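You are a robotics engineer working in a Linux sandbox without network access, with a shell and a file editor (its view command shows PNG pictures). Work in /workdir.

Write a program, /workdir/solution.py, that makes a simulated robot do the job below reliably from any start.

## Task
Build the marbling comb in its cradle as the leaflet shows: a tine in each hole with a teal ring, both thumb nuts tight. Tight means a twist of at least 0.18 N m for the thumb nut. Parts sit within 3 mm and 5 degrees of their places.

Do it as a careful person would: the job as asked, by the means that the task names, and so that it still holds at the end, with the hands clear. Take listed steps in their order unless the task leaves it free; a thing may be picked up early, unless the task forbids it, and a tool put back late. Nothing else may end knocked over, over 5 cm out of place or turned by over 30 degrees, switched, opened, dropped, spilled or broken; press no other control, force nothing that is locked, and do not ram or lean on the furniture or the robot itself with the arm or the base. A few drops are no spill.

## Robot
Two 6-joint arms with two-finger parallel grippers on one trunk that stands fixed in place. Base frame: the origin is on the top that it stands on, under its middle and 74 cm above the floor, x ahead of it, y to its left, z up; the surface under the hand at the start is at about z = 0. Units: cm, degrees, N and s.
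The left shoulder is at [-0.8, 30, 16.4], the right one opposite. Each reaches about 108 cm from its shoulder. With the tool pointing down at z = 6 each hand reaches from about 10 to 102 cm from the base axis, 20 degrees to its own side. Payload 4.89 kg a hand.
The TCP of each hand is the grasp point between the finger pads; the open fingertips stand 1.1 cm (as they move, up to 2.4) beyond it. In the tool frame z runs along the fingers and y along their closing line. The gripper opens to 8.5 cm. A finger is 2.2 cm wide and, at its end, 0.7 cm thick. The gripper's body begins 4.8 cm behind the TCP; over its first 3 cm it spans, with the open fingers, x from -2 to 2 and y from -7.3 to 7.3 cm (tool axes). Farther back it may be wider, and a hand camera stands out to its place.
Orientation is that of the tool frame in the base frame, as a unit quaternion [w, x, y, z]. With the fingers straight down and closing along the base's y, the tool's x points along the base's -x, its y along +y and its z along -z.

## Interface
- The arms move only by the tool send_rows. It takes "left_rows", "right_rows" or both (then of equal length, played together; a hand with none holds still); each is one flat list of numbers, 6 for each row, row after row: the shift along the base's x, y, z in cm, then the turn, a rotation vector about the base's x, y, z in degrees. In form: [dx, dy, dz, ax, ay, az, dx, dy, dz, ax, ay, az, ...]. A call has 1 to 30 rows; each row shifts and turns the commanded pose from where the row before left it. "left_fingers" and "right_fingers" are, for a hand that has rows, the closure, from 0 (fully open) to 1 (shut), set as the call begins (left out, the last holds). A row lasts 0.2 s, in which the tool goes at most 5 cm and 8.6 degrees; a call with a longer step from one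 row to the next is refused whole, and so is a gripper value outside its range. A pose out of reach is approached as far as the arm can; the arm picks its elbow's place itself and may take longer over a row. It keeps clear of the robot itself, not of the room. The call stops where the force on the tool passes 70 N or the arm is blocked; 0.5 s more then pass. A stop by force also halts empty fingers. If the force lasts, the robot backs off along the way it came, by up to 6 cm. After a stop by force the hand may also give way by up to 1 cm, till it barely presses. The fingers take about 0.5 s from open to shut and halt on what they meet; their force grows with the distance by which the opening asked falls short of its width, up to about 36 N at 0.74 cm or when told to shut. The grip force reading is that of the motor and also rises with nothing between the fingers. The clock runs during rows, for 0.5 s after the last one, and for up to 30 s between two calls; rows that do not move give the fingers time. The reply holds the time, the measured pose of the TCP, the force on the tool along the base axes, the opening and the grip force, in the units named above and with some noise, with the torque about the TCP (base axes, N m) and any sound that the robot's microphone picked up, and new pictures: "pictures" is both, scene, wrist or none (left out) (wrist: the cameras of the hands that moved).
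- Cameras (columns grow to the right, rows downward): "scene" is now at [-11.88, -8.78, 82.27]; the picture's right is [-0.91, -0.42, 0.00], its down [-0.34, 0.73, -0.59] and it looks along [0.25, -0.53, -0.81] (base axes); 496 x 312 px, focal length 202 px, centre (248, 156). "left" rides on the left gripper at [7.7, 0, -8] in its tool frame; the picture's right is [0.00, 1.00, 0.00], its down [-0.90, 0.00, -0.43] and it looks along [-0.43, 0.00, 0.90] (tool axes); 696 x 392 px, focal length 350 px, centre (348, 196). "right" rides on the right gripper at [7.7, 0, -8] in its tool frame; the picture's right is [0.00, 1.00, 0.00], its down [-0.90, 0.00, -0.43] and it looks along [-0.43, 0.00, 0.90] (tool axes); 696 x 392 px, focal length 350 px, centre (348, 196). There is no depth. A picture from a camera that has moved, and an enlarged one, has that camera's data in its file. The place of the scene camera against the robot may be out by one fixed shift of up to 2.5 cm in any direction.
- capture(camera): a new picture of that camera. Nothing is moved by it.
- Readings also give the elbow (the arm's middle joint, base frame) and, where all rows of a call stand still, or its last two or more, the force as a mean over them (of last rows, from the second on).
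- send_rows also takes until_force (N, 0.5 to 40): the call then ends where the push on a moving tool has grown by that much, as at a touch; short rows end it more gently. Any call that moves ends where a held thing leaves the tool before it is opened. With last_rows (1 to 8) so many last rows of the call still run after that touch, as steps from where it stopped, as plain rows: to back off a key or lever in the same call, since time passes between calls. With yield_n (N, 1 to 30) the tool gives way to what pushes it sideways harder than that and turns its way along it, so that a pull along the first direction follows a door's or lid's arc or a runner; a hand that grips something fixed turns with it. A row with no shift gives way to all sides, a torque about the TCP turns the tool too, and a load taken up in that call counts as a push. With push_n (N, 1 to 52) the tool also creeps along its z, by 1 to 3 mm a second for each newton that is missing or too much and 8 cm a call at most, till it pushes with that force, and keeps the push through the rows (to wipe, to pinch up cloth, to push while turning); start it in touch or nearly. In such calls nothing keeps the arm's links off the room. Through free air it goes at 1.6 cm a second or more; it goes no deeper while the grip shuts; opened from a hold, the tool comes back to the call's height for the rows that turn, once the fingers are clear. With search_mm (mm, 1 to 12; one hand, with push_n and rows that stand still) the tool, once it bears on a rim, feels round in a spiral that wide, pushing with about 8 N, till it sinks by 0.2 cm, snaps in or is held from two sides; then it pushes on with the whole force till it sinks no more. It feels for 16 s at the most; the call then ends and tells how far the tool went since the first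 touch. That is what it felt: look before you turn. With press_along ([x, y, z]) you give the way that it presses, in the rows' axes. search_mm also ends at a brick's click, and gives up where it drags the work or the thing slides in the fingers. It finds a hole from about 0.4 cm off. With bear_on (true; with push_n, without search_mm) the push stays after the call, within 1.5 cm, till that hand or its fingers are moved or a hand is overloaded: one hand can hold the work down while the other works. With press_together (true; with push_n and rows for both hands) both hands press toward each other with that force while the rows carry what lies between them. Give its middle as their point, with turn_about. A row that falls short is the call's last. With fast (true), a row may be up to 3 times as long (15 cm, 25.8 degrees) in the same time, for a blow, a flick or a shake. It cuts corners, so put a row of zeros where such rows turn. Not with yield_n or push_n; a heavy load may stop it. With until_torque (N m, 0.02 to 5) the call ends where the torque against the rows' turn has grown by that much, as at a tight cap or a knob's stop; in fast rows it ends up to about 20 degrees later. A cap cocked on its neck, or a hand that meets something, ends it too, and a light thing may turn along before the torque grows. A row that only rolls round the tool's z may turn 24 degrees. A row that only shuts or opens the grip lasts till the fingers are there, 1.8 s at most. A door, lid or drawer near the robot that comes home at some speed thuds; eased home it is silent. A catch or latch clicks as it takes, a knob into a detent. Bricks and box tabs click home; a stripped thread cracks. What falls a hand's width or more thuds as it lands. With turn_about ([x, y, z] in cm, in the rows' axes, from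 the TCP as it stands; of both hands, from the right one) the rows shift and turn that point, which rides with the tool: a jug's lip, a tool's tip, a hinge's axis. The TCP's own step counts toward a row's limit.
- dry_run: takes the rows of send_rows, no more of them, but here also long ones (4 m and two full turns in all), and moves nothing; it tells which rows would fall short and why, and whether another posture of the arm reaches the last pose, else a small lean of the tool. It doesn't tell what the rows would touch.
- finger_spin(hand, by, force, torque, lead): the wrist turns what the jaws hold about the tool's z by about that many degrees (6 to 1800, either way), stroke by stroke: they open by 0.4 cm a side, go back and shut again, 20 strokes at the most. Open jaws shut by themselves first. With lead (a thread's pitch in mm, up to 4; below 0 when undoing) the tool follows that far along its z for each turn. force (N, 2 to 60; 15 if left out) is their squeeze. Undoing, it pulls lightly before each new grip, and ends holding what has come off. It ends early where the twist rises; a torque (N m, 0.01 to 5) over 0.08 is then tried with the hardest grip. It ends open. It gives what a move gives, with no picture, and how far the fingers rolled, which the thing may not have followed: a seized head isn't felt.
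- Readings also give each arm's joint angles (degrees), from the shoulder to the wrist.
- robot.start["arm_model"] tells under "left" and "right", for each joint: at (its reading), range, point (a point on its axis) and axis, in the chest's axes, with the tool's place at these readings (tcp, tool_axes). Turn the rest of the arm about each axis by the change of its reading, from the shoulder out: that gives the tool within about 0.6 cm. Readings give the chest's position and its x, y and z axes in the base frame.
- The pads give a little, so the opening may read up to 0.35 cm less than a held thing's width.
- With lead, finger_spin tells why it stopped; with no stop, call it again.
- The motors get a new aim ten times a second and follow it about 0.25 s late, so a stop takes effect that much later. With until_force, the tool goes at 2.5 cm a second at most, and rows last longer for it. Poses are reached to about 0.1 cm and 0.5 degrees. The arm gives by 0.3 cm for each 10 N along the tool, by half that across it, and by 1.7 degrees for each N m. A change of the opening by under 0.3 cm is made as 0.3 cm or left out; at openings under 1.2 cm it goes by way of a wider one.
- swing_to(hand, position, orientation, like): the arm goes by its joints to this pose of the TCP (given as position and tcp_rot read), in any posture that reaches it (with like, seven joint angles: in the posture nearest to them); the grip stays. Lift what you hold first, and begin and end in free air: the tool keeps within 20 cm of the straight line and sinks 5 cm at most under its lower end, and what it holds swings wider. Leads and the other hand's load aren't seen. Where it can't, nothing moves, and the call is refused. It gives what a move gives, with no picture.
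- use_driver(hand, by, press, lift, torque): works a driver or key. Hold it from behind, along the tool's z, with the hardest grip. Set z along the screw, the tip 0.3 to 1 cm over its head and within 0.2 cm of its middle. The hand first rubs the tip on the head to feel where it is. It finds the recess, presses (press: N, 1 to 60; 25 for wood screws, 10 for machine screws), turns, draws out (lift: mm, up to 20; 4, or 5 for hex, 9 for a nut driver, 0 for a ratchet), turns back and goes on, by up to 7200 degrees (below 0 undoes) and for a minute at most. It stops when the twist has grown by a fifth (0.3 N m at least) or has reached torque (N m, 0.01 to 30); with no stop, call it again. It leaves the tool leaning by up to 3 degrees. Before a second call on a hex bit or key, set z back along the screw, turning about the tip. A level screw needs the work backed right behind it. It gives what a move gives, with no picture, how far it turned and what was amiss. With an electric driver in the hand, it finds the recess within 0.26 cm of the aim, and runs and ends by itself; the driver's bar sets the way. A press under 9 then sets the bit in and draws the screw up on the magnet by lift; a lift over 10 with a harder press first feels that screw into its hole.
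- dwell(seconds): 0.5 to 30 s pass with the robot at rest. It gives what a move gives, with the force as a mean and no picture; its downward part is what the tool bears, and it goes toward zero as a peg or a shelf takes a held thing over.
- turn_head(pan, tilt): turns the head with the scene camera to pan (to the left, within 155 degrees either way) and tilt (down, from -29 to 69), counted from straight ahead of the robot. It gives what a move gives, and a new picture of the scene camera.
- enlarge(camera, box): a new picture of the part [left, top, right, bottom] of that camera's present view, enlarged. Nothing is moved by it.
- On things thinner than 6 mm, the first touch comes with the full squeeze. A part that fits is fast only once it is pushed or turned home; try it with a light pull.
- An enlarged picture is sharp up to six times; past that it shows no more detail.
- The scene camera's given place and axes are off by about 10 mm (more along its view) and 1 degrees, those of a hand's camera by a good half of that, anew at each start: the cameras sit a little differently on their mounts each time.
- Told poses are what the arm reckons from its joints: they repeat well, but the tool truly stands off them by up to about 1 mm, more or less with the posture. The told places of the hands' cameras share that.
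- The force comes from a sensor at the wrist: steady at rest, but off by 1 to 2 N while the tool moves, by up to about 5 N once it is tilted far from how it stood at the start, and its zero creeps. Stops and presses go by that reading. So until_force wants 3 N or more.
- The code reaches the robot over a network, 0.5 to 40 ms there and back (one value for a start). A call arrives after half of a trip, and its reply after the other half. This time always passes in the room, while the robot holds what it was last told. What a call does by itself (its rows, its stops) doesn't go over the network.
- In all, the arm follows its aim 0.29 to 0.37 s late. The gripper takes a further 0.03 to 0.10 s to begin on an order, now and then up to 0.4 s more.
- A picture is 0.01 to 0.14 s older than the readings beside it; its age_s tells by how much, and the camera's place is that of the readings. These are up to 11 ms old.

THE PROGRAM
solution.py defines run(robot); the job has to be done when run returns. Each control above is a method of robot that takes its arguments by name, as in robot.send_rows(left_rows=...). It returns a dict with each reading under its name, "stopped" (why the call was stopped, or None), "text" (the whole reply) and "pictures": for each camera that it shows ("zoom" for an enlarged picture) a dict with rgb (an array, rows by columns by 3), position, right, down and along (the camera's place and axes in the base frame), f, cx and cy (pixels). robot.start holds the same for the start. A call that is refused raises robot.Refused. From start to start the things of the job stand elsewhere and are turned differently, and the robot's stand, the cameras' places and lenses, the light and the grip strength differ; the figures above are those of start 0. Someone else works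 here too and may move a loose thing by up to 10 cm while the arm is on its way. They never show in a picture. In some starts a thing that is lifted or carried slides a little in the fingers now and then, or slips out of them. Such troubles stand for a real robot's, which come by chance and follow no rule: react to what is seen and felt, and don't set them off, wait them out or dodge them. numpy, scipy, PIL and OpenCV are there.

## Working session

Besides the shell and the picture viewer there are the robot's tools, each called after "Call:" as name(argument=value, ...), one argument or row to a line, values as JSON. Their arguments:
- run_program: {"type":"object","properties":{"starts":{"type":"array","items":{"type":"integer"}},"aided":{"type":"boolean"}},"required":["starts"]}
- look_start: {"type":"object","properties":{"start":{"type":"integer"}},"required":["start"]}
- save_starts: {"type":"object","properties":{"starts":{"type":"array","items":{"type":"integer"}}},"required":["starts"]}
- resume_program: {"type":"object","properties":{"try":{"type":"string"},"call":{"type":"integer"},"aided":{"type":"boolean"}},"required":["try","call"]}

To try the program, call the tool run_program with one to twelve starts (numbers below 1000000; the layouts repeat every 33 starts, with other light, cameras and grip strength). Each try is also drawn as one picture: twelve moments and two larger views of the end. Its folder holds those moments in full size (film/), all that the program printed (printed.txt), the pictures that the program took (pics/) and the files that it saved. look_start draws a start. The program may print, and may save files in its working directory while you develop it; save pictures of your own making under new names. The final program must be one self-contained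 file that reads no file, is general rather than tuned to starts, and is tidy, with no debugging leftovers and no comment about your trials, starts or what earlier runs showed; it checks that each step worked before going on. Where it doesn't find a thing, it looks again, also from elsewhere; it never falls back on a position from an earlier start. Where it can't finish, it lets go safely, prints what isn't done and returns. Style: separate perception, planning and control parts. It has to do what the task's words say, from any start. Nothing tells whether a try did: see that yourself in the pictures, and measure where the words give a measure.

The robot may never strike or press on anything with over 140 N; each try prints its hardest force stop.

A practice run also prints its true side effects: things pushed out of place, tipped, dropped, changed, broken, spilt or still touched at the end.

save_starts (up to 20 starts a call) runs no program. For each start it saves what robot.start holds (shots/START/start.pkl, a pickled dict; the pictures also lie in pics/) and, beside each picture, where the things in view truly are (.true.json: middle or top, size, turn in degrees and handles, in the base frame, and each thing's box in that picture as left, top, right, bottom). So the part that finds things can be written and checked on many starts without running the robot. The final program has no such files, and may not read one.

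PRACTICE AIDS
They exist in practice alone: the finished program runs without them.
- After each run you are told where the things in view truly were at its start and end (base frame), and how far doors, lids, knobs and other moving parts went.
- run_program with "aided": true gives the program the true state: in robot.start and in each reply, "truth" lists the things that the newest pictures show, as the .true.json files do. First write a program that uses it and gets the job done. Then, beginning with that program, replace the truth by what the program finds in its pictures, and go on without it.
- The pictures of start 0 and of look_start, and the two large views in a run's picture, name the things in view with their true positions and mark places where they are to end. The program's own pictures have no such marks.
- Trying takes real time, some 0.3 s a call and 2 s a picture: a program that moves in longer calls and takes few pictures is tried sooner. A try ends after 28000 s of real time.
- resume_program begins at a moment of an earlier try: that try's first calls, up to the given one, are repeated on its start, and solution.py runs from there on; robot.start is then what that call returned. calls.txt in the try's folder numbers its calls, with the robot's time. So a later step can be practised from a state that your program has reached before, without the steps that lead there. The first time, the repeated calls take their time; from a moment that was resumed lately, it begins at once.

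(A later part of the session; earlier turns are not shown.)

```bash
cd /workdir/dev && cat parts/40_perception.py parts/45_stock.py
```

```text
# =============================================================================
# Perception
# =============================================================================

# Paints as log(red / green) and log(blue / green) against the grey of the table, and their spreads.
PAINTS = {"wood": (0.24, -0.46, 0.14, 0.2), "walnut": (0.38, -0.22, 0.16, 0.14), "brass": (0.22, -1.0, 0.24, 0.34),
          "teal": (-0.8, -0.03, 0.4, 0.2), "blue": (-0.55, 0.36, 0.28, 0.18), "grey": (0.0, 0.0, 0.13, 0.17),
          "steel": (0.0, 0.0, 0.2, 0.25)}
LEAST_STEP = {"warm": 0.16, "cool": 0.16, "dark": 0.16, "light": 0.14, "paper": 0.08, "any": 0.08}
SIGHT = 90.0  # things are looked for up to this far from the camera
ON_TABLE = np.array([3.0, 3.0, 1e-3, 1e-3, 1e-3, 30.0])  # how far a fit may move a thing, for each freedom
UNCALIBRATED = np.array([3.0, 3.0, 0.7, 1.0, 1.0, 30.0])
ANY_WAY = np.array([1.0, 1.0, 1.0, 5.0, 5.0, 5.0])
NEARLY_KNOWN = np.array([0.2, 0.2, 0.15, 0.4, 0.4, 0.5])
AS_GRIPPED = np.array([0.12, 0.1, 0.015, 1.2, 1.2, 0.6])
SLID = np.array([0.5, 0.1, 0.3, 1.2, 6.0, 0.6])
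PADS = (0, 0, 1.7)  # where the pads bear on a part, in the tool frame
MOUNT_ERROR = np.array([0.5, 0.5, 0.5, 0.6, 0.6, 0.6])
WANTED = {LEAFLET: 1, CRADLE: 1, SPINE: 1, HOLDER: 2, BAR: 1, NUT: 2}
LEAST_WORTH = 0.09


class View:
    """One picture, with the place of its camera and the pieces of the robot that stand before it."""

    def __init__(self, side, picture, mount, fingers, links, whole=None):
        axes = Rotation.from_matrix(np.stack([picture[key] for key in ("right", "down", "along")], 1))
        self.told = frame(axes.as_matrix(), np.array(picture["position"], float))
        self.focal, self.centre = picture["f"], np.array([picture["cx"], picture["cy"]]) - 0.5
        self.side, self.mount, self.fingers, self.links = side, mount, fingers, links
        self.colours = cv2.GaussianBlur(picture["rgb"].astype(np.float32), (0, 0), 0.7)
        logs = np.log(self.colours + 10)
        self.size = np.array(logs.shape[1::-1])
        light, tint = logs.mean(-1), logs[..., ::2] - logs[..., 1:2]
        if whole is None:
            grey = (norm(tint) < 0.2) & (light > np.quantile(light, 0.3))
            self.table = (np.median(light[grey]), np.median(tint[grey], 0)) if grey.any() else (light.mean(), 0)
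        else:
            self.table = whole.table
        self.light, self.tint = light - self.table[0], tint - self.table[1]

    @property
    def pose(self):
        return self.told @ twist(self.mount)

    def project(self, points, mount=None):
        camera = self.pose if mount is None else self.told @ twist(mount)
        local = (points - origin(camera)) @ camera[:3, :3]
        return local[..., :2] / np.maximum(local[..., 2:], 0.1) * self.focal + self.centre

    def ground(self, pixels, z):
        """The points at height z that these pixels look at."""
        rays = vec(*np.moveaxis((pixels - self.centre) / self.focal, -1, 0), 1) @ self.pose[:3, :3].T
        return origin(self.pose) + rays * ((z - self.pose[2, 3]) / np.minimum(rays[..., 2], -1e-3))[..., None]

    def scale(self, points):
        """Pixels for each cm at these points."""
        return self.focal / np.maximum((points - origin(self.pose)) @ self.pose[:3, 2], 1)

    def sees(self, points, boxes=()):
        eye, pixels = origin(self.pose), self.project(points)
        seen = ((pixels > 3) & (pixels < self.size - 4)).all(-1)
        seen[seen] = ~hidden(eye, points[seen], self.fingers + list(boxes), self.links)
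        return seen

    def sample(self, image, pixels):
        flat_pixels = pixels.reshape(-1, 2)
        x, y = (np.clip(flat_pixels[:, k], 0, self.size[k] - 1) for k in (0, 1))
        return map_coordinates(image, [y, x], order=1).reshape(pixels.shape[:-1])

    def paint(self, name):
        """For each pixel, how like that paint it is, from 0 to 1."""
        if name == "slate":
            return self.paint("grey") * np.clip((-0.25 - self.light) / 0.25, 0, 1)
        if name in ("metal", "gleam"):
            shades = np.clip(128 + 80 * self.light, 0, 255).astype(np.uint8)
            over = shades - cv2.medianBlur(shades, int(1.8 * self.focal / self.pose[2, 3]) * 2 + 1).astype(float)
            return self.paint("steel") * np.clip((np.abs(over) if name == "metal" else over) / 16, 0, 1)
        if name == "clutter":
            return np.maximum(0.8 * self.paint("metal"), 1 - self.paint("grey") * np.clip(3 - 5 * np.abs(self.light), 0, 1))
        if name == "ink":
            return np.clip((-0.25 - self.light) / 0.3, 0, 1)
        red, blue, red_spread, blue_spread = PAINTS[name]
        off = ((self.tint[..., 0] - red) / red_spread) ** 2 + ((self.tint[..., 1] - blue) / blue_spread) ** 2
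        return np.exp(-0.25 * off ** 2)

    def cue(self, name):
        """Pictures in which a solid with that cue is higher than its surroundings."""
        warmth = self.tint[..., 0] - self.tint[..., 1]
        return {"warm": [warmth], "cool": [-warmth], "dark": [-self.light], "light": [self.light],
                "paper": [self.light + warmth], "any": [self.light, 0.7 * warmth]}[name]


def hidden(eye, points, boxes, links):
    """Whether a box or a link of the robot lies between the eye and each point."""
    near = points + 0.2 * unit(eye - points)
    behind = (segment_distance(eye[..., None, :], near[..., None, :], links.a, links.b) < links.radius).any(-1)
    for box in boxes:
        behind |= box.blocks(eye, near)
    return behind


@dataclass
class Trace:
    """Points on the outlines of a thing, and where a picture shows an edge for them."""

    view: View
    points: np.ndarray
    normals: np.ndarray
    pixels: np.ndarray
    found: np.ndarray
    telling: np.ndarray
    in_view: float

    def misfit(self, pose, mount=None):
        return dot(self.view.project(carry(pose, self.points), mount) - self.pixels, self.normals)

    def agrees(self, pose):
        allowed = np.maximum(1.3, 0.06 * self.view.scale(carry(pose, self.points)))
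        return self.found & (np.abs(self.misfit(pose)) < allowed)

    def shown(self, pose):
        """The share of the telling outlines in view that the picture bears out; ends count as much as sides."""
        agrees = self.agrees(pose)
        lengthwise = unit(np.diff(self.view.project(carry(pose, [(0, 0, 0), (1, 0, 0)])), axis=0))
        ends = np.abs(dot(self.normals, lengthwise)) > 0.7
        groups = [agrees[self.telling & these] for these in (ends, ~ends)]
        weights = [min(len(group), 8) for group in groups]
        return sum(group.mean() * w for group, w in zip(groups, weights) if w) / max(sum(weights), 1)


def outline(view, solid, pose):
    """Points along a solid's outline, in its own frame, with the outward direction in the picture."""
    pixels = view.project(carry(pose, solid.corners))
    hull = cv2.convexHull(pixels.astype(np.float32), returnPoints=False).ravel()
    ends = np.roll(hull, -1)
    sides = pixels[ends] - pixels[hull]
    way = np.concatenate([[0], np.cumsum(norm(sides))])
    count = int(np.clip(way[-1] / 5, 8, 160))
    along = (np.arange(count) + 0.5) / count * way[-1]
    side = np.clip(np.searchsorted(way, along) - 1, 0, len(hull) - 1)
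    part = ((along - way[side]) / (norm(sides)[side] + 1e-9))[:, None]
    points = solid.corners[hull[side]] * (1 - part) + solid.corners[ends[side]] * part
    normals = unit(sides[side][:, ::-1] * [1, -1])
    return points, normals * np.sign(dot(normals, pixels[hull[side]] - pixels[hull].mean(0)))[:, None]


def find_edges(view, cue, pixels, normals, reach):
    """For each pixel the clearest edge of that cue along its normal, within reach pixels."""
    offsets = np.arange(-np.ceil(reach) - 4, np.ceil(reach) + 4.1, 0.5)
    lines = pixels[:, None] + offsets[:, None] * normals[:, None]
    lines = lines + np.array([-1.5, 0, 1.5])[:, None, None, None] * (normals[:, ::-1] * [1, -1])[:, None]

    def falls(images):
        return np.stack([-8 * gaussian_filter1d(view.sample(image, lines).mean(0), 1.6, order=1, mode="nearest")
                         for image in images], -1)

    def best_peak(curves, around, width):
        near = (offsets[1:-1] - around) / width
        peaks = (curves[:, 1:-1] >= curves[:, :-2]) & (curves[:, 1:-1] > curves[:, 2:]) & (np.abs(near) <= 1)
        liking = peaks * np.clip(curves[:, 1:-1], 0, None) * np.exp(-near ** 2)
        best = liking.argmax(1) + 1
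        before, at, after = (curves[np.arange(len(best)), best + k] for k in (-1, 0, 1))
        exact = offsets[best] + 0.25 * (before - after) / np.minimum(before - 2 * at + after, -1e-6)
        return exact, at * (liking.max(1) > 0)

    steps = falls(view.cue(cue))
    rough, step = best_peak(norm(steps) if cue == "any" else steps[..., 0], 0, reach)
    exact, contrast = best_peak(norm(falls(np.moveaxis(view.colours, -1, 0))), rough[:, None], 2.5)
    found = step > LEAST_STEP[cue]
    return pixels + (found * np.where(contrast > 0, exact, rough))[:, None] * normals, found


def trace(view, kind, pose, error, boxes=(), solids=None):
    """Looks for a thing's outlines within error cm of where the pose puts them."""
    solids = [solid for solid in solids or kind.solids
              if solid.telling or np.ptp(solid.corners, axis=0).max() > 1.6 * error]
    outlines = [outline(view, solid, pose) for solid in solids]
    points, normals = (np.concatenate(column) for column in zip(*outlines))
    owner = np.repeat(np.arange(len(solids)), [len(line[0]) for line in outlines])
    cues, telling = (np.array([getattr(solid, key) for solid in solids])[owner] for key in ("cue", "telling"))
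    places = carry(pose, points)
    own = [Box(pose @ box.pose, box.half * (1 if kind.period else [0.85, 0.85, 1]) - 0.1) for box in kind.boxes]
    seen = view.sees(places, own + list(boxes))
    reach = max(2.5, error * np.median(view.scale(places)))
    pixels, found = view.project(places), np.zeros(len(points), bool)
    for cue in set(cues[seen]):
        these = seen & (cues == cue)
        pixels[these], found[these] = find_edges(view, cue, pixels[these], normals[these], reach)
    in_view = seen[telling].mean() if telling.any() else seen.mean()
    return Trace(view, points[seen], normals[seen], pixels[seen], found[seen], telling[seen], in_view)


@dataclass
class Fit:
    kind: Kind
    pose: np.ndarray
    shown: float  # share of the outlines in view that the pictures bear out
    in_view: float
    traces: list

    @property
    def worth(self):
        """How much this fit speaks for the thing being there."""
        return (self.shown - self.kind.chance) * self.in_view ** 2 if self.in_view > 0.4 else 0.0


def fit(views, kind, guess, error, freedom=ON_TABLE, boxes=(), pivot=None, solids=None):
    """Moves a thing's pose till its outlines lie on the pictures' edges.

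    The freedoms are those of the pivot, a frame in the thing's own; if none is given, a level one at its middle.
    """
    pivot = inverse(guess) @ shift(*kind.middle(guess)) if pivot is None else pivot
    if not kind.period and abs((guess @ pivot)[:3, 2] @ guess[:3, 2]) > 0.99:
        freedom = freedom * [1, 1, 1, 1, 1, 1e-3]

    def posed(x):
        return guess @ pivot @ twist(x * freedom) @ inverse(pivot)

    x = np.zeros(6)
    for reach in np.geomspace(error, min(error, 0.12), 5):
        traces = [trace(view, kind, posed(x), reach, boxes, solids) for view in views]
        noise = [max(0.5, 0.25 * reach * view.scale(origin(guess))) for view in views]

        def misfits(x):
            pose = posed(x)
            return np.concatenate([t.misfit(pose)[t.found] / n for t, n in zip(traces, noise)])

        x = robust_solve(misfits, x)[0]
    pose = posed(x)
    traces = [trace(view, kind, pose, min(error, 0.12), boxes, solids) for view in views]
    weights = [t.telling.sum() + 1e-6 for t in traces]
    shown = np.average([t.shown(pose) for t in traces], weights=weights)
    return Fit(kind, pose, shown, max(t.in_view for t in traces), traces)


def robust_solve(misfits, x):
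    """Least squares that discounts outliers; each unknown is expected within 1 of 0. Also gives the covariance."""
    for _ in range(4):
        now = misfits(x)
        slopes = np.stack([(misfits(x + 1e-4 * axis) - now) / 1e-4 for axis in np.eye(len(x))], 1)
        weighted = slopes.T / (1 + (now / 2) ** 2) ** 2 / 4
        spread = np.linalg.inv(weighted @ slopes + np.eye(len(x)))
        x = x - spread @ (weighted @ now + x)
    return x, spread


class Painting:
    """Where a picture has the paints of a kind of thing that lies at about that height."""

    def __init__(self, view, kind, boxes, z=0.0):
        self.view, self.kind, self.z, self.anchor = view, kind, z, kind.marks[0].points[0]
        self.step = 0.15 if kind is TINE else min(1.0, kind.size / 3)
        columns, rows = (np.arange(2, size, 4) for size in view.size)
        self.pixels = np.stack(grid(columns, rows), -1).astype(float)

        @cache
        def clear(height):
            places = view.ground(self.pixels, height)
            seen = view.sees(places, boxes) & (norm(places - origin(view.pose)) < SIGHT)
            return cv2.resize(seen.reshape(len(columns), -1).T.astype(np.uint8), tuple(view.size.tolist()),
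                              interpolation=cv2.INTER_NEAREST) > 0

        @cache
        def paint(name):
            return cv2.GaussianBlur(view.paint(name), (0, 0), 0.25 * self.step * view.focal / view.pose[2, 3])

        self.images = [np.where(clear(0.0 if marks.off_table > 0 else z + self.anchor[2] + 0.5), paint(marks.paint),
                                marks.off_table) for marks in kind.marks]
        for image, marks in zip(self.images, kind.marks):
            image[[0, -1]] = image[:, [0, -1]] = marks.off_table

    def shares(self, frames):
        """How much each set of marks has its paint, if the thing lies on each of these frames."""
        for image, marks in zip(self.images, self.kind.marks):
            at = np.clip(self.view.project(carry(frames, marks.points)) + 0.5, 0, self.view.size - 1).astype(int)
            values, least = image[at[..., 1], at[..., 0]], 0.75 * len(marks.points) if marks.weight > 0 else 1
            yield np.nansum(values, -1) / np.maximum(np.isfinite(values).sum(-1), least)

    def scores(self, frames):
        return sum(marks.weight * share for marks, share in zip(self.kind.marks, self.shares(frames)))

    def proposals(self, count=4, wanted=lambda seeds: slice(None)):
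        """Rough poses of the thing at rest, each with its score."""
        kind, step, z = self.kind, self.step, self.z + self.anchor[2]
        painted = self.pixels[self.images[0][tuple(self.pixels.T[::-1].astype(int))] > 0.3]
        seeds = vec(*(np.unique(np.round(self.view.ground(painted, z)[:, :2] / step), axis=0) * step).T, z)
        seeds = seeds[wanted(seeds)]
        turned = turn(z=kind.headings(3.0 if kind is TINE else np.clip(70 / kind.size, 5, 10))) @ shift(*-self.anchor)
        scores, poses = np.array([self.scores(frame(way[:3, :3], seeds + origin(way))) for way in turned]), []
        while len(poses) < count and scores.max(initial=0) > 0.4:
            way, seed = np.unravel_index(scores.argmax(), scores.shape)
            poses.append((shift(*seeds[seed]) @ turned[way] @ kind.rest, scores[way, seed]))
            scores[:, norm(seeds - seeds[seed]) < np.clip(kind.size / 2, 2.5, 6)] = 0
        return poses


def match_paints(paintings, guess, spread):
    """The pose near the guess that best suits the paints in all the pictures; spread is as for a fit's freedom."""
    kind, chance = paintings[0].kind, np.random.default_rng(0)
    pivot = shift(*kind.middle(guess))
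    steps = chance.normal(size=(3000, 6)) * spread
    for _ in range(6):
        frames = pivot @ twist(steps) @ inverse(pivot) @ guess @ inverse(kind.rest)
        best = steps[np.argsort(-sum(painting.scores(frames) for painting in paintings))[:20]]
        steps = best[chance.integers(len(best), size=600)] + chance.normal(size=(600, 6)) * 0.5 * best.std(0)
    return pivot @ twist(np.median(best, 0)) @ inverse(pivot) @ guess

def spot(view, kind, freedom=ON_TABLE):
    """Fits of the things of that kind that a picture shows standing on the table."""
    error = np.clip(kind.size / 5, 0.6, 1.2 + kind.size / 30)
    fits = [fit([view], kind, guess, error, freedom) for guess, _ in Painting(view, kind, ()).proposals()]
    return sorted([f for f in fits if f.worth > 0], key=lambda f: -f.worth)


def same_place(kind, one, other, distance):
    turned = (yaw_of(one) - yaw_of(other) + kind.period / 2) % kind.period - kind.period / 2 if kind.period else 0
    axis = [(0, 0, 0), kind.middle(np.eye(4))]
    return norm(carry(one, axis) - carry(other, axis)).max() < distance and abs(turned) < 4 * distance


def in_conflict(kind, pose, view, things):
    """Whether what a picture shows at that pose lies in one of the things, or is drawn on the leaflet."""
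    middle = kind.middle(pose)
    return any(box.distance(middle) < 0.3 or (thing.kind is LEAFLET and box.blocks(origin(view.pose), middle))
               for thing in things for box in thing.boxes())


class Stock:
    """Gathers what a number of pictures show into one list of things, and finds the cameras' mounts from them."""

    def __init__(self):
        self.views, self.sightings, self.evidence = [], {kind: [] for kind in WANTED}, {}

    def add(self, view):
        self.views.append(view)
        for kind, sightings in self.sightings.items():
            sightings += spot(view, kind, UNCALIBRATED)

    def is_new(self, sighting):
        """Whether it shows none of the things so far; close to its like, that takes a picture that shows both."""
        kind, view = sighting.kind, sighting.traces[0].view
        return not in_conflict(kind, sighting.pose, view, self.evidence) and all(
            any(f is not sighting and f.traces[0].view is view for f in fits) for thing, fits in self.evidence.items()
            if thing.kind is kind and same_place(kind, thing.pose, sighting.pose, 6))

    def things(self):
        """For each kind as many things as are wanted, the best attested ones."""
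        self.evidence = {}
        for kind, count in WANTED.items():
            for _ in range(count):
                free = [f for f in self.sightings[kind] if self.is_new(f)]
                groups = [[f] + [g for g in free if g is not f and same_place(kind, f.pose, g.pose, 2.8)]
                          for f in sorted(free, key=lambda f: -f.worth)]
                best = max(groups, key=lambda group: sum(f.worth for f in group), default=[])
                if sum(f.worth for f in best) > LEAST_WORTH:
                    pose = best[0].pose
                    self.evidence[Thing(kind, flat(*origin(pose)[:2], yaw_of(pose) * (kind.period > 0)))] = best
        return list(self.evidence)

    def leads(self):
        """Points of things that are still wanted and that some picture hints at."""
        lacking = [kind for kind, count in WANTED.items() if sum(t.kind is kind for t in self.evidence) < count]
        hints = [(f.worth, carry(f.pose, kind.marks[0].points)) for kind in lacking for f in self.sightings[kind]
                 if self.is_new(f)]
        return [points for _, points in sorted(hints, key=lambda hint: -hint[0])]

    def bare_table(self):
        """Points among the job's things, 1 cm apart, at which the pictures show nothing else."""
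        boxes = [thing.boxes()[0] for thing in self.evidence if thing.kind is not LEAFLET]
        corners = np.concatenate([carry(box.pose, oblong(*2 * box.half[:2], 0))[:, :2] for box in boxes])
        cells = dots(*(np.arange(np.floor(axis.min()) - 3, axis.max() + 4) for axis in corners.T), 0)
        sides = ConvexHull(corners).equations
        cells = cells[(cells[:, :2] @ sides[:, :2].T + sides[:, 2]).max(1) < 3]
        bare = np.min([box.distance(cells) for box in boxes], 0) < 1.5
        for view in self.views:
            table = view.paint("grey") * (np.abs(view.light) < 0.35)
            bare |= view.sees(cells) & (view.sample(table, view.project(cells)) > 0.5)
        return cells[bare]

    def calibrate(self, mounts):
        """Adjusts the mounts and the things till all sightings agree; gives each hand's remaining doubt in cm."""
        things = [thing for thing in self.evidence if thing.kind is not LEAFLET]
        starts = [thing.pose for thing in things]
        seen = [(k, f.traces[0], SIDES.index(f.traces[0].view.side), turn(z=180 * np.round(
            (yaw_of(f.pose) - yaw_of(thing.pose)) / 180) if thing.kind.period else yaw_of(f.pose)))
                for k, thing in enumerate(things) for f in self.evidence[thing]]

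        def unpack(x):
            moves = x[12:].reshape(-1, 3) * ON_TABLE[[0, 1, 5]] * [[1, 1, t.kind.period > 0] for t in things]
            return x[:12].reshape(2, 6) * MOUNT_ERROR, starts @ flat(*moves.T)

        x = np.zeros(12 + 3 * len(things))
        for noise in (8.0, 2.5, 0.7):
            def misfits(x):
                offsets, poses = unpack(x)
                return np.concatenate([t.misfit(poses[k] @ turned, offsets[side])[t.found] / noise
                                       for k, t, side, turned in seen])

            x, spread = robust_solve(misfits, x)
        offsets, poses = unpack(x)
        for side, offset in zip(SIDES, offsets):
            mounts[side][:] = offset
        for thing, pose in zip(things, poses):
            thing.put(pose)
        return dict(zip(SIDES, norm((np.sqrt(np.diag(spread))[:12].reshape(2, 6) * MOUNT_ERROR)[:, :3])))
```

```bash
cd /workdir/dev && cat parts/46_checks.py parts/47_locate.py parts/50_planning.py
```

```text
def ringed_holes(view, spine):
    """The holes that have a teal ring, or None if the picture does not tell for every hole."""
    rings = np.array([carry(spine.pose, circle(0.52, SPINE_TOP, x, y, 12)) for x, y in HOLES])
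    seen = view.sees(rings)
    teal = (view.sample(view.paint("teal"), view.project(rings)) * seen).sum(1) / np.maximum(seen.sum(1), 1)
    if (seen.mean(1) < 0.5).any() or (np.abs(teal - 0.3) < 0.1).any():
        return None
    return [hole for hole, share in zip(HOLES, teal) if share > 0.3]


def shows_tine(view, pose, boxes):
    """Whether a tine's bare metal head shows where that pose puts it; None if the place is out of sight."""
    inside = np.concatenate([circle(0.3, z, count=8) for z in (SHANK + 0.3, TINE_TOP)])
    if view.sees(carry(pose, inside), boxes).mean() < 0.7:
        return None
    head = fit([view], TINE, pose, 0.25, np.array([0.12, 0.12, 0.1, 0.5, 0.5, 1e-3]), boxes, shift(), TINE.solids[:1])
    pixels = view.project(carry(head.pose, inside))
    grey, light = view.sample(view.paint("grey"), pixels).mean(), view.sample(view.light, pixels).mean()
    print("   tine?", round(head.shown, 2), round(grey, 2), round(light, 2))
    return grey > 0.6 and head.shown + min(abs(light), 0.3) > 0.6


def fit_held(view, kind, tool, held):
    """Where a held part sits in the fingers: about as before, or else slid and swivelled between the pads."""
    across = unit(held[1, :3] * [1, 1, 0])
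    pivot = frame(np.stack([np.cross(across, UP), across, UP], 1), carry(inverse(held), [PADS])[0])

    def attempt(slide, error, freedom):
        found = fit([view], kind, tool @ held @ pivot @ slide @ inverse(pivot), error, freedom, pivot=pivot)
        if kind is TINE:  # any piece of a shank looks like any other, but for the tip
            tip = found.traces[0].agrees(found.pose)[found.traces[0].points[:, 2] < 0.4]
            found.shown *= 0.7 + 0.3 * tip.sum() / max(len(tip), 1)
        return found

    for aslant in {TINE: (0, 3, -3), NUT: (0,)}.get(kind, ()):
        snug = attempt(turn(x=aslant), 0.25, AS_GRIPPED)
        change = step_between(tool @ held @ pivot @ turn(x=aslant), snug.pose @ pivot)
        if snug.shown > 0.8 and norm(change[:3]) < 0.3 and norm(change[3:]) < 3.5:
            return snug
    best = attempt(np.eye(4), 0.8 if kind.period else 0.3, SLID)
    if best.shown < 0.8:
        x, z, swivel = grid((-0.5, 0, 0.5), (-0.4, 0.2) if kind.period else (0,), (-16, -10, -4, 4, 10, 16))
        fits = [best] + [attempt(slide, 0.4, SLID) for slide in shift(x, 0, z) @ turn(y=swivel)]
        best = max(fits, key=lambda f: (f.shown + 0.08 * (f is fits[0])) * min(f.in_view, fits[0].in_view))
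    return best

def leads(view, kind, things):
    """Rough poses, each with its score, at which a picture may show a thing: on the table or on top of another."""
    boxes, found = [box for thing in things for box in thing.boxes()], []
    for z in (0.0, HOLDER_TOP, SEAT_HEIGHT + SPINE_TOP):
        def borne(seeds):
            return np.min([box.distance(seeds * [1, 1, 0] + z * UP) for box in boxes], 0) < (1.5 if z else np.inf)

        found += Painting(view, kind, boxes, z).proposals(8, borne)
    return [(pose, score) for pose, score in found if not in_conflict(kind, pose, view, things)]


def tine_shown(paintings, pose):
    """A shank mirrors the room and has no steady outline, so the paints have to vouch for a loose tine."""
    head, shank, *clutter = np.mean([list(painting.shares(pose @ inverse(LYING))) for painting in paintings], 0)
    print("   tine shown", np.round([head, shank, *clutter], 2))
    return min(head, shank) - 0.4 * sum(clutter)


def refit(view, kind, pose, boxes):
    """A loose thing's pose, if the picture shows it about where that pose puts it."""
    if kind is not TINE:
        found = fit([view], kind, pose, 0.6, ON_TABLE, boxes)
        print("   refit", kind.name, round(found.shown, 2), round(found.in_view, 2), step_between(pose, found.pose).round(2))
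        return found.pose if found.shown >= 0.7 and found.in_view >= 0.25 else None
    paintings = [Painting(view, TINE, boxes, TINE.middle(pose @ inverse(LYING) @ LYING)[2] - TINE.middle(LYING)[2])]
    pose = match_paints(paintings, pose, np.array([0.6, 0.6, 0, 0, 0, 7]))
    head = fit([view], TINE, pose, 0.25, ON_TABLE * [0.1, 0.1, 1, 1, 1, 0.01], boxes, solids=TINE.solids[:1])
    return None if tine_shown(paintings, pose) < 0.25 else head.pose if head.shown > 0.7 else pose


def locate(views, close_ups, kind, guess, boxes):
    """A thing's pose, however it lies near the guess, if these pictures from several sides agree on one."""
    paintings = [Painting(view, kind, boxes, origin(guess @ inverse(kind.rest))[2]) for view in views]
    swivel = {TINE: 9.0, NUT: 0.0}.get(kind, 4.0)
    pose = match_paints(paintings, guess, np.array([0.6, 0.6, 0.7, swivel, swivel, swivel]))
    if kind is TINE:
        head = fit(close_ups, TINE, pose, 0.25, ANY_WAY * [0.2, 0.2, 0.2, 0.01, 0.01, 0.01], boxes, solids=TINE.solids[:1])
        return at_rest(kind, head.pose if head.shown > 0.7 else pose) if tine_shown(paintings, pose) > kind.chance else None
    middle = shift(*kind.middle(np.eye(4)))
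    seen_at = shift(*kind.marks[0].points.mean(0) * [0, 0, 1])
    fits = [fit(close_ups, kind, pose @ seen_at @ tumble @ inverse(middle), min(kind.size / 3, 1.3),
                ANY_WAY * [1, 1, 1, 3, 3, 3], boxes) for tumble in kind.tumbles]
    best = max(fits, key=lambda f: f.shown * min(f.in_view, 0.6))
    print("   locate", [round(f.shown, 2) for f in fits], round(best.in_view, 2))
    return at_rest(kind, best.pose) if best.shown > kind.chance and best.in_view > 0.4 else None


def at_rest(kind, pose):
    """The pose made exact, if it is nearly one in which the thing lies on the table."""
    heading = np.degrees(np.arctan2(pose[1, 2], pose[0, 2]))
    tilt = min([tilt_of(kind.rest)] + [tilt_of(hold.lie) for hold in kind.holds[1:]], key=lambda t: abs(t - tilt_of(pose)))
    if abs(tilt - tilt_of(pose)) > 6 or kind.corners(pose)[:, 2].min() > 0.35:
        tilt = tilt_of(pose)
    spin = yaw_of(inverse(turn(z=heading) @ turn(y=tilt_of(pose))) @ pose) if kind.period else 0.0
    turned = turn(z=heading) @ turn(y=tilt) @ turn(z=spin)
    pose = shift(*kind.middle(pose) - kind.middle(turned)) @ turned
    lowest = kind.corners(pose)[:, 2].min()
    return shift(z=-lowest * (lowest < 0.35)) @ pose


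# =============================================================================
# Planning
# =============================================================================

# Room is told in four figures: what the robot's own limits leave, the gap from the arm to the things,
# the gap from the held part to the things, and the height of hand and part over the travel floor.
CLOSE = np.array([0.0, 0.12, -np.inf, -np.inf])
TRAVEL = np.array([1.5, 2.0, 2.0, 0.0])
AMPLE = 6.0  # more room than this is not told apart
LOW_FLOOR, HIGH_FLOOR = 7.0, 29.0  # over the job's loose things, and over whatever else may stand about
SWING = np.array([1.0, 1.0, 0.7, 0.5, 0.45, 0.25])  # about how far the hand goes for a degree of each joint
TUCKED = np.array([[0, -15, 100, 85, 90, 0], [0, -40, 110, 70, 90, 0]], float)
LEANS = np.array([0, 12, -12, 22, -22, 32, -32, 42, -42, 52], float)
CORNER_LEANS, CORNER_BITE = np.array([24.0, 34, 44]), 0.52  # and how far under a lying head's middle the pads reach
HOVER = 2.0  # a held part is aimed from this far over its seat
STAND_OFF = 9.0  # the empty hand comes and goes along its own axis, and looks from this far back
STOP_OVER_COST = 8.0
LANDINGS = flat(0, np.array([-0.3, 0.3]), np.array([5, -5]))  # how far off a part may come to lie on the table
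MIDDLE = np.array([34.0, 0.0, 0.0])  # where both arms reach with ease
STEP = 7.5  # a nut is turned by whole numbers of this angle
STROKES = (30, 37.5, FACE, 2 * FACE, 3 * FACE, 4 * FACE)  # whole faces keep the pads flat on the nut


@dataclass
class Rig:
    """An arm as it is to move: its opening, and the part that it holds with its pose in the tool frame."""

    side: str
    opening: float
    kind: Kind = None
    held: np.ndarray = None


@dataclass
class Move:
    """One carry: which hand takes the part, how (the tool's pose in the part's frame), and where to."""

    cost: float
    side: str
    grip: np.ndarray
    seat: Seat


@dataclass
class Stroke:
    """How a nut is turned: which hand, its pose from the nut's foot at the stroke's start, and how far it turns."""

    cost: float
    side: str
    grip: np.ndarray
    arc: float


@cache
def grips(kind, to_carry=True):
    """The tool's poses, in a part's frame, in which it can be held, and what each costs.

    A round part is carried only so that the camera sees past it to its seat.  A tine can also be
    held by the very corner of the pads, which leaves the fingers clear of the table as it lies.
    """
    lean, offset = grid(LEANS[(LEANS > -15) | (kind.period > 0) | (not to_carry)], kind.hold.offsets)
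    slant, low_corner = np.radians(np.abs(lean)), np.interp(np.abs(lean), [0, 20, 45], [1.1, 0.6, 0.3])
    tips = vec(offset + np.sign(lean) * (1.1 * np.cos(slant) - low_corner), 0, kind.hold.lowest + 1.1 * np.sin(slant))
    poses = shift(*tips.T) @ tool_axes(0, lean)
    costs = (lean / np.where(lean < 0, 16, 25)) ** 2 + 0.3 * np.abs(offset)
    if kind is TINE:
        slant = np.radians(90 - LYING_TILT - CORNER_LEANS)
        tips = shift(1.1 - CORNER_BITE / 2 / np.sin(slant), 0, CORNER_BITE / 2 / np.cos(slant))
        poses = np.concatenate([poses, shift(z=HEAD) @ tool_axes(0, CORNER_LEANS) @ tips])
        costs = np.concatenate([costs, 2 + ((CORNER_LEANS - 34) / 20) ** 2])
    poses = poses @ shift(z=-finger_reach(kind.hold.width))
    centres, radii = hand_shape(kind.hold.opening).moved(poses).spheres()
    clear = np.min([box.distance(centres) - radii for box in kind.boxes], (0, 2)) > 0.2
    return poses[clear], costs[clear]


def turns(kind):
    """The turns about its upright that leave a part as it is."""
    return turn(z=np.arange(0, 360, kind.period or 15))


def swing(start, end):
    return norm((end - start) * SWING)


class Planner:
    """Chooses postures and routes from what is known of the robot and the table."""

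    def __init__(self, body, world):
        self.body, self.world, self.rest, self.known = body, world, {}, {}
        self.failed = []  # parts, and moves that did not work out with them

    def idle(self, side):
        """The posture of the other arm while this one works."""
        return self.rest.get(OTHER[side], self.body.joints(OTHER[side]))

    def room(self, rig, joints, idle=None):
        """The four figures of room for each posture; idle is the other arm's posture, if not the present one."""
        joints = np.asarray(joints, float)
        room = np.full(joints.shape[:-1] + (4,), -np.inf)
        arm, other = ARMS[rig.side], OTHER[rig.side]
        able = arm.slack(np.nan_to_num(joints)) > -1
        if not able.any():
            return room
        joints, idle = joints[able], self.body.joints(other) if idle is None else idle
        tool, links = arm.pose(joints), arm.links(joints)
        idle_tool, idle_opening = ARMS[other].pose(idle), self.body.opening(other)
        hand = hand_keep_out(rig.opening).moved(tool)
        beside = HEAD_COLUMN + ARMS[other].links(idle)
        rest_of_robot = beside + hand_keep_out(idle_opening).moved(idle_tool)
        limits = [arm.slack(joints), (hand + links[arm.WRIST]).gaps(links[arm.ROOT]).min(-1) - KEEP_OUT,
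                  (hand + links[arm.MOVING]).gaps(rest_of_robot).min(-1) - KEEP_OUT]
        hand = hand_shape(rig.opening).moved(tool)
        limits.append(10 * (self.gap(links[arm.SHOULDERS]) - 0.15))
        arm_gap = np.minimum(self.gap(hand), self.gap(links[arm.OUTER]) - 0.8)
        load_gap, height = np.full(len(joints), AMPLE), self.height(hand)
        if rig.kind:
            load = rig.kind.hold.rods.moved(tool @ np.broadcast_to(rig.held, able.shape + (4, 4))[able])
            robot = links[arm.ROOT] + beside + hand_shape(idle_opening).moved(idle_tool)
            limits.append(2 * (load.gaps(robot).min(-1) - 0.3))
            load_gap, height = self.gap(load), np.minimum(height, self.height(load))
        room[able] = np.stack([np.min(limits, 0), arm_gap, load_gap, height], -1)
        return room

    def gap(self, rods):
        """The least gap from the rods to the table and the things on it."""
        centres, radii = rods.spheres()
        gaps = np.minimum(centres[..., 2] - radii, AMPLE)
        for thing in self.world.things:
            near = norm(centres - thing.middle()) < radii + 1.3 * thing.kind.size + AMPLE
            points, sizes = centres[near], np.broadcast_to(radii, near.shape)[near]
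            if len(points):
                gaps[near] = np.min([gaps[near]] + [box.distance(points) - sizes for box in thing.boxes()], 0)
        return gaps.min(-1)

    def height(self, rods):
        """How far the rods stay over the travel floor, which is low only round the job's things."""
        ends, radii = np.concatenate([rods.a, rods.b], -2), np.tile(rods.radius, 2)
        away = np.full(ends.shape[:-1], np.inf)
        for thing in self.world.things if self.rest else ():
            if thing.kind is not LEAFLET:
                away = np.minimum(away, norm((ends - thing.middle())[..., :2]) - thing.kind.size)
        return (ends[..., 2] - radii - np.interp(away, [16, 30], [LOW_FLOOR, HIGH_FLOOR])).min(-1)

    # ---- routes ----

    def route(self, rig, goal):
        """Postures that lead from the present one to the goal in straight legs of the joints, or None."""
        arm = ARMS[rig.side]
        ends = np.stack([self.body.joints(rig.side), goal])
        ends_room = np.maximum(self.room(rig, ends), -20)

        def passable(joints):
            easing = ends_room - 0.1 + 0.12 * swing(joints[:, None], ends)[..., None]
            return (self.room(rig, joints) >= np.minimum(easing.min(1), TRAVEL)).all(-1)

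        def leg_is_free(start, end):
            return passable(np.linspace(start, end, int(swing(start, end) / 1.5) + 3)[1:-1]).all()

        if leg_is_free(*ends):
            return [goal]
        line = arm.pose(np.linspace(*ends, 5))
        outward = unit((origin(line) - arm.foot) * [1, 1, 0])
        stops = [arm.joints(shift(*(out * outward + up * UP).T) @ line)
                 for out, up in ((0, 4), (0, 10), (0, 22), (7, 4), (12, 12), (-10, 10), (-20, 22))]
        headings = np.concatenate([ends[:, 0], np.arange(ends[:, 0].min() - 30, ends[:, 0].max() + 31, 30)])
        heading, posture, roll = grid(headings, range(len(TUCKED)), ends[:, 5])
        stops.append(TUCKED[posture] + np.outer(heading, np.eye(6)[0]) + np.outer(roll, np.eye(6)[5]))
        stops = np.concatenate(stops)
        stops = np.concatenate([ends, stops[(self.room(rig, stops) >= TRAVEL).all(-1)]])
        lengths, checked = swing(stops[:, None], stops) + 8, set()
        lengths[0, 1] = 0
        for _ in range(250):
            before, way = dijkstra(lengths, indices=0, return_predecessors=True)[1], [1]
            if before[1] < 0:
                break
            while way[0]:
                way.insert(0, before[way[0]])
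            for leg in zip(way, way[1:]):
                if leg not in checked and not leg_is_free(*stops[list(leg)]):
                    lengths[leg] = 0
                    break
                checked.add(leg)
            else:
                return list(stops[way[1:]])
        return None

    def choose_rests(self):
        """For each arm, the folded posture in which it is least in the other one's way."""
        places = np.concatenate([carry(self.world.all(CRADLE)[0].pose, dots([-10, -5, 0, 5, 10], [0], 12))]
                                + [[thing.middle() + 6 * UP] for thing in self.world.things if thing.kind.hold])
        place, yaw, lean = grid(range(len(places)), np.arange(0, 360, 45), (0, 25))
        chosen = {}
        for side, arm in ARMS.items():
            working = ARMS[OTHER[side]]
            joints = working.joints(shift(*places[place].T) @ tool_axes(yaw, lean))
            joints = joints[working.slack(np.nan_to_num(joints)) > 0]
            busy = working.links(joints)[arm.MOVING] + hand_keep_out(4).moved(working.pose(joints))
            rests = TUCKED[0] + np.outer(np.arange(-165, 166, 15), np.eye(6)[0])
            rests = rests[(self.room(Rig(side, FULL_OPENING), rests, TUCKED[0] - [90, 0, 0, 0, 0, 0]) >= TRAVEL).all(-1)]
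            gaps = [np.minimum(busy.gaps(arm.links(rest) + hand_keep_out(4).moved(arm.pose(rest))).min(-1), 6).sum()
                    for rest in rests]
            chosen[side] = rests[np.argmax(np.array(gaps) / max(len(joints), 1) - 0.0005 * np.abs(rests[:, 0]))]
        self.rest = chosen

    def sweep(self, side):
        """The headings between which the arm's shoulder can turn from its rest without meeting a thing."""
        arm, headings = ARMS[side], np.arange(-180.0, 181, 2)
        links = arm.links(TUCKED[0] + np.outer(headings, np.eye(6)[0]))
        barred, rest = headings[self.gap(links[arm.SHOULDERS]) < 0.3], self.rest[side][0]
        return barred[barred < rest].max(initial=-180) - 3, barred[barred > rest].min(initial=180) + 3

    # ---- viewpoints ----

    def viewpoints(self, sides, points, weights, distance, unlike=()):
        """Hands and postures whose camera sees the most of the weighted points, the best first.

        Postures in which the tool is turned like one of the unlike poses count less.
        """
        aims, left = [], weights.copy()
        while len(aims) < 10 and left.max() > 0.05 * weights.max():
            aims.append(points[left.argmax()])
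            left[norm(points - aims[-1]) < 0.3 * distance] = 0
        aims.append(np.average(points, axis=0, weights=weights))
        aim, yaw, slope = grid(range(len(aims)), np.arange(0, 360, 30), (0, 18, 36))
        axes = (tool_axes(yaw, slope - 25.5) @ CAMERA)[:, :3, :3]
        tools = frame(axes, np.array(aims)[aim] - distance * axes[:, :, 2]) @ inverse(CAMERA)
        leaflets, choices = [box for thing in self.world.all(LEAFLET) for box in thing.boxes()], []
        for side in sides:
            arm, other, idle = ARMS[side], ARMS[OTHER[side]], self.idle(side)
            rig, joints = Rig(side, self.body.opening(side)), arm.joints(tools)
            low, high = self.sweep(side) if self.rest else (-180, 180)
            fine = ((self.room(rig, joints, idle) >= TRAVEL + [0.5, 0.5, 0, 0]).all(-1)
                    & (joints[:, 0] > low) & (joints[:, 0] < high))
            joints, poses = joints[fine], tools[fine]
            in_tool = carry(inverse(poses), points)
            x, y, z = np.moveaxis(carry(inverse(CAMERA), in_tool), -1, 0)
            seen = (np.abs(x) < 0.88 * z) & (np.abs(y) < 0.48 * z) & (norm(vec(x, y, z)) < 1.5 * distance)
            for box in finger_boxes(rig.opening):
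                seen &= ~box.blocks(origin(CAMERA), in_tool)
            worth = 1 / (1 + swing(self.body.joints(side), joints) / 400)
            for pose in unlike:
                worth = worth * np.clip(norm(step_between(pose, poses)[:, 3:]) / 110, 0.05, 1)
            in_the_way = HEAD_COLUMN + other.links(idle, arm.VISIBLE) + hand_shape(4)[8:].moved(other.pose(idle))
            for k in np.argsort(-(seen @ weights) * worth)[:50]:
                links = in_the_way + arm.links(joints[k], arm.VISIBLE)[arm.ROOT]
                clear = ~hidden(origin(poses[k] @ CAMERA), points[seen[k]], leaflets, links)
                choices.append((weights[seen[k]] @ clear * worth[k], side, joints[k]))
        return [choice[1:] for choice in sorted(choices, key=lambda choice: -choice[0]) if choice[0] > 0]

    # ---- carries ----

    def strain(self, side, kind, tools, held, rise, stand_off=STAND_OFF):
        """What it costs to work at each pose of the tool; infinite where it cannot be done.

        The empty hand needs its stand-off behind the pose, the loaded one a rise above it.
        """
        arm, idle, (low, high) = ARMS[side], self.idle(side), self.sweep(side)
        joints = arm.joints(np.stack([tools, tools @ shift(z=-stand_off), shift(z=rise) @ tools]))
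        with np.errstate(invalid="ignore"):
            fine = ((swing(joints[:1], joints) < 45) & (joints[..., 0] > low) & (joints[..., 0] < high)).all(0)
        room = np.full(tools.shape[:-2] + (4,), np.inf)
        for stage, loaded in zip(joints, (False, False, True)):
            load = (kind, np.broadcast_to(held, tools.shape)[fine]) if loaded else ()
            room[fine] = np.minimum(room[fine], self.room(Rig(side, kind.hold.opening, *load), stage[fine], idle))
            fine &= (room >= CLOSE).all(-1)
        cost = 6 * np.clip(1 - room[..., 0] / 3.2, 0, 1) ** 2 + 2 * np.clip(1 - room[..., 1] / 0.6, 0, 1) ** 2
        return np.where(fine, cost, np.inf)

    def ways(self, side, kind, pose, rise):
        """What it costs to hold a part at that pose, for each of its grips and turns."""
        key = (side, kind, rise, np.array([pose] + [thing.pose for thing in self.world.things]).tobytes())
            holds = grips(kind)[0][:, None]
            self.known[key] = self.strain(side, kind, pose @ turns(kind) @ holds, inverse(holds), rise)

    def moves(self, part, seat):
        """The carries that take the part straight to the seat, the best first."""
        kind, moves = part.kind, []
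        holds, costs = grips(kind)
        for side in SIDES:
            with self.world.supposing(without=[part]):
                takes = self.ways(side, kind, part.pose, lift_for(part))
                if not np.isfinite(takes).any():
                    continue
                puts = np.min([self.ways(side, kind, shift(z=fall) @ seat.pose, seat.depth + HOVER) + fall / 2
                               for fall in seat.falls], 0)
            reach = swing(self.body.joints(side), ARMS[side].joints(part.pose @ turns(kind) @ holds[:, None]))
            totals = takes + np.nan_to_num(reach) / 250 + (costs + puts.min(1))[:, None]
            for failed in [move for tried, move in self.failed if tried is part and move.side == side]:
                totals += 1.5 * (norm(step_between(failed.grip, turns(kind) @ holds[:, None])[..., 3:]) < 25)
            moves += [Move(totals[g, t], side, turns(kind)[t] @ holds[g], seat)
                      for g, t in np.argwhere(np.isfinite(totals))]
        return sorted(moves, key=lambda move: move.cost)

    def cost(self, part, seat):
        return min([move.cost for move in self.moves(part, seat)[:1]], default=np.inf)

    def can_take(self, part):
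        """Whether a hand can take the part up without much strain."""
        with self.world.supposing(without=[part]):
            return any((self.ways(side, part.kind, part.pose, lift_for(part)).min(1) + grips(part.kind)[1]).min()
                       < STOP_OVER_COST for side in SIDES)

    def free_seats(self, part, near):
        """Places where the part can be set down for a while: in a holder, then on the table near that point."""
        kind, bare = part.kind, self.world.bare
        seats = [seat for holder in self.world.all(HOLDER) if kind is TINE for seat in holder_seats(holder)]
        middles = bare[(bare[:, :2] % 2 == 0).all(1)]
        place, heading = grid(range(len(middles)), kind.headings(15 if kind.period else 30))
        poses, rods = flat(*middles[place, :2].T, heading), kind.hold.rods.moved(kind.rest)
        patch = dots(*(np.arange(axis.min() - 1.5, axis.max() + 1.6) for axis in np.concatenate([rods.a, rods.b]).T[:2]), 0)
        poses = poses[np.isin(np.round(carry(poses, patch)) @ [1000, 1, 0], bare @ [1000, 1, 0]).mean(1) > 0.95]
        centres, radii = rods.moved(poses).spheres()
        gaps = np.min([(box.distance(centres) - radii).min(-1) for box in self.world.boxes(but=[part])], 0)
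        variety = np.random.default_rng(0).exponential(12, len(poses))
        ranks = norm((origin(poses) - near)[:, :2]) + 8 * np.clip(3.5 - gaps, 0, None) + variety
        poses = poses[[k for k in np.argsort(ranks) if gaps[k] > 1.3]]
        return ([seat for seat in seats if not self.world.occupant(seat)]
                + [Seat(None, pose @ kind.rest, falls=(0.0, 0.2)) for pose in poses[:70]])

    def stop_overs(self, part, seats, built=()):
        """Carries to places from which the part can go on to each of the seats, once those parts are built in."""
        kind, found, ahead = part.kind, [], origin(seats[0].pose)
        for count, stop in enumerate(self.free_seats(part, ahead + 20 * unit(MIDDLE - ahead))):
            landings = [stop.local] if stop.base else stop.local @ inverse(kind.rest) @ LANDINGS @ kind.rest
            with self.world.supposing(without=[part]), self.world.supposing_built(built):
                onward = max(self.cost(Thing(kind, local, stop.base), seat) for seat in seats for local in landings)
            if np.isfinite(onward):
                found += [Move(move.cost + onward, move.side, move.grip, stop) for move in self.moves(part, stop)[:2]]
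            if found and min(move.cost for move in found) < 2 * grips(kind)[1][-1] * (kind is TINE) + 3 + 0.2 * count:
                break
        return sorted(found, key=lambda move: move.cost)

    def options(self, part, seat, patience):
        """Carries that bring the part on toward the seat: straight ones up to that cost, stop-overs, the rest."""
        straight = self.moves(part, seat)
        yield from [move for move in straight if move.cost < patience][:10]
        yield from self.stop_overs(part, [seat])[:8]
        yield from [move for move in straight if move.cost >= patience][:10]

    def pairs(self, parts, seats):
        """Which part is to go to which seat, as part and seat; the easiest first."""
        with self.world.supposing(without=[part for part in parts if part.kind is TINE]):
            costs = np.array([[min(self.cost(part, seat), 3 * STOP_OVER_COST) for seat in seats] for part in parts])
        pairs = [(parts[p], seats[s]) for p, s in zip(*linear_sum_assignment(costs))]
        return sorted(pairs, key=lambda pair: (min(self.cost(*pair), 3 * STOP_OVER_COST), not self.can_take(pair[0])))

    def puts(self, rig, seat):
        """How the held part can be turned in the seat, and from what height it is let go; the best first."""
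        turned, fall = grid(range(len(turns(rig.kind))), seat.falls)
        turned = turns(rig.kind)[turned]
        tools = shift(z=fall) @ seat.pose @ turned @ inverse(rig.held)
        costs = (self.strain(rig.side, rig.kind, tools, rig.held, seat.depth + HOVER) + fall
                 + np.nan_to_num(swing(self.body.joints(rig.side), ARMS[rig.side].joints(tools))) / 250)
        return [(turned[k], fall[k]) for k in np.argsort(costs) if np.isfinite(costs[k])]

    def strokes(self, seat):
        """Ways to turn a nut clockwise on that stud, the best first."""
        (holds, costs), strokes = grips(NUT, to_carry=False), []
        down = shift(*origin(seat.pose) + (NUT_DOWN - seat.local[2, 3]) * UP)
        axes = turn(z=-np.arange(0, 360, STEP)) @ holds[:, None]
        for side in SIDES:
            with self.world.supposing(without=[self.world.occupant(seat)]):
                turning, coming = (self.strain(side, NUT, down @ axes, inverse(holds[:, None]), NUT_CATCH, back)
                                   for back in (0.0, STAND_OFF))
            joints = ARMS[side].joints(down @ axes)
            smooth = np.nan_to_num(swing(joints, np.roll(joints, 1, 1)), nan=99) < 15
            worst = turning
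            for count, arc in enumerate(np.arange(STEP, STROKES[-1] + 1, STEP), 1):
                worst = np.maximum(worst, np.roll(np.where(smooth, turning, np.inf), -count, 1))
                totals = (np.maximum(worst, np.roll(coming, -(count // 2), 1)) + 0.3 * costs[:, None]
                          + 300 / arc + 2 * (arc < FACE))
                strokes += [Stroke(totals[g, t], side, axes[g, t], arc) for g, t in enumerate(totals.argmin(1))
                            if arc in STROKES and np.isfinite(totals[g, t])]
        return sorted(strokes, key=lambda stroke: stroke.cost)


def lift_for(part):
    """How far a part has to be raised to be clear of where it sits."""
    return max(LOW_FLOOR + 0.5 - part.pose[2, 3], 3.0 if part.base is None else SHANK + 1.5 if part.kind is TINE else 4.0)
```

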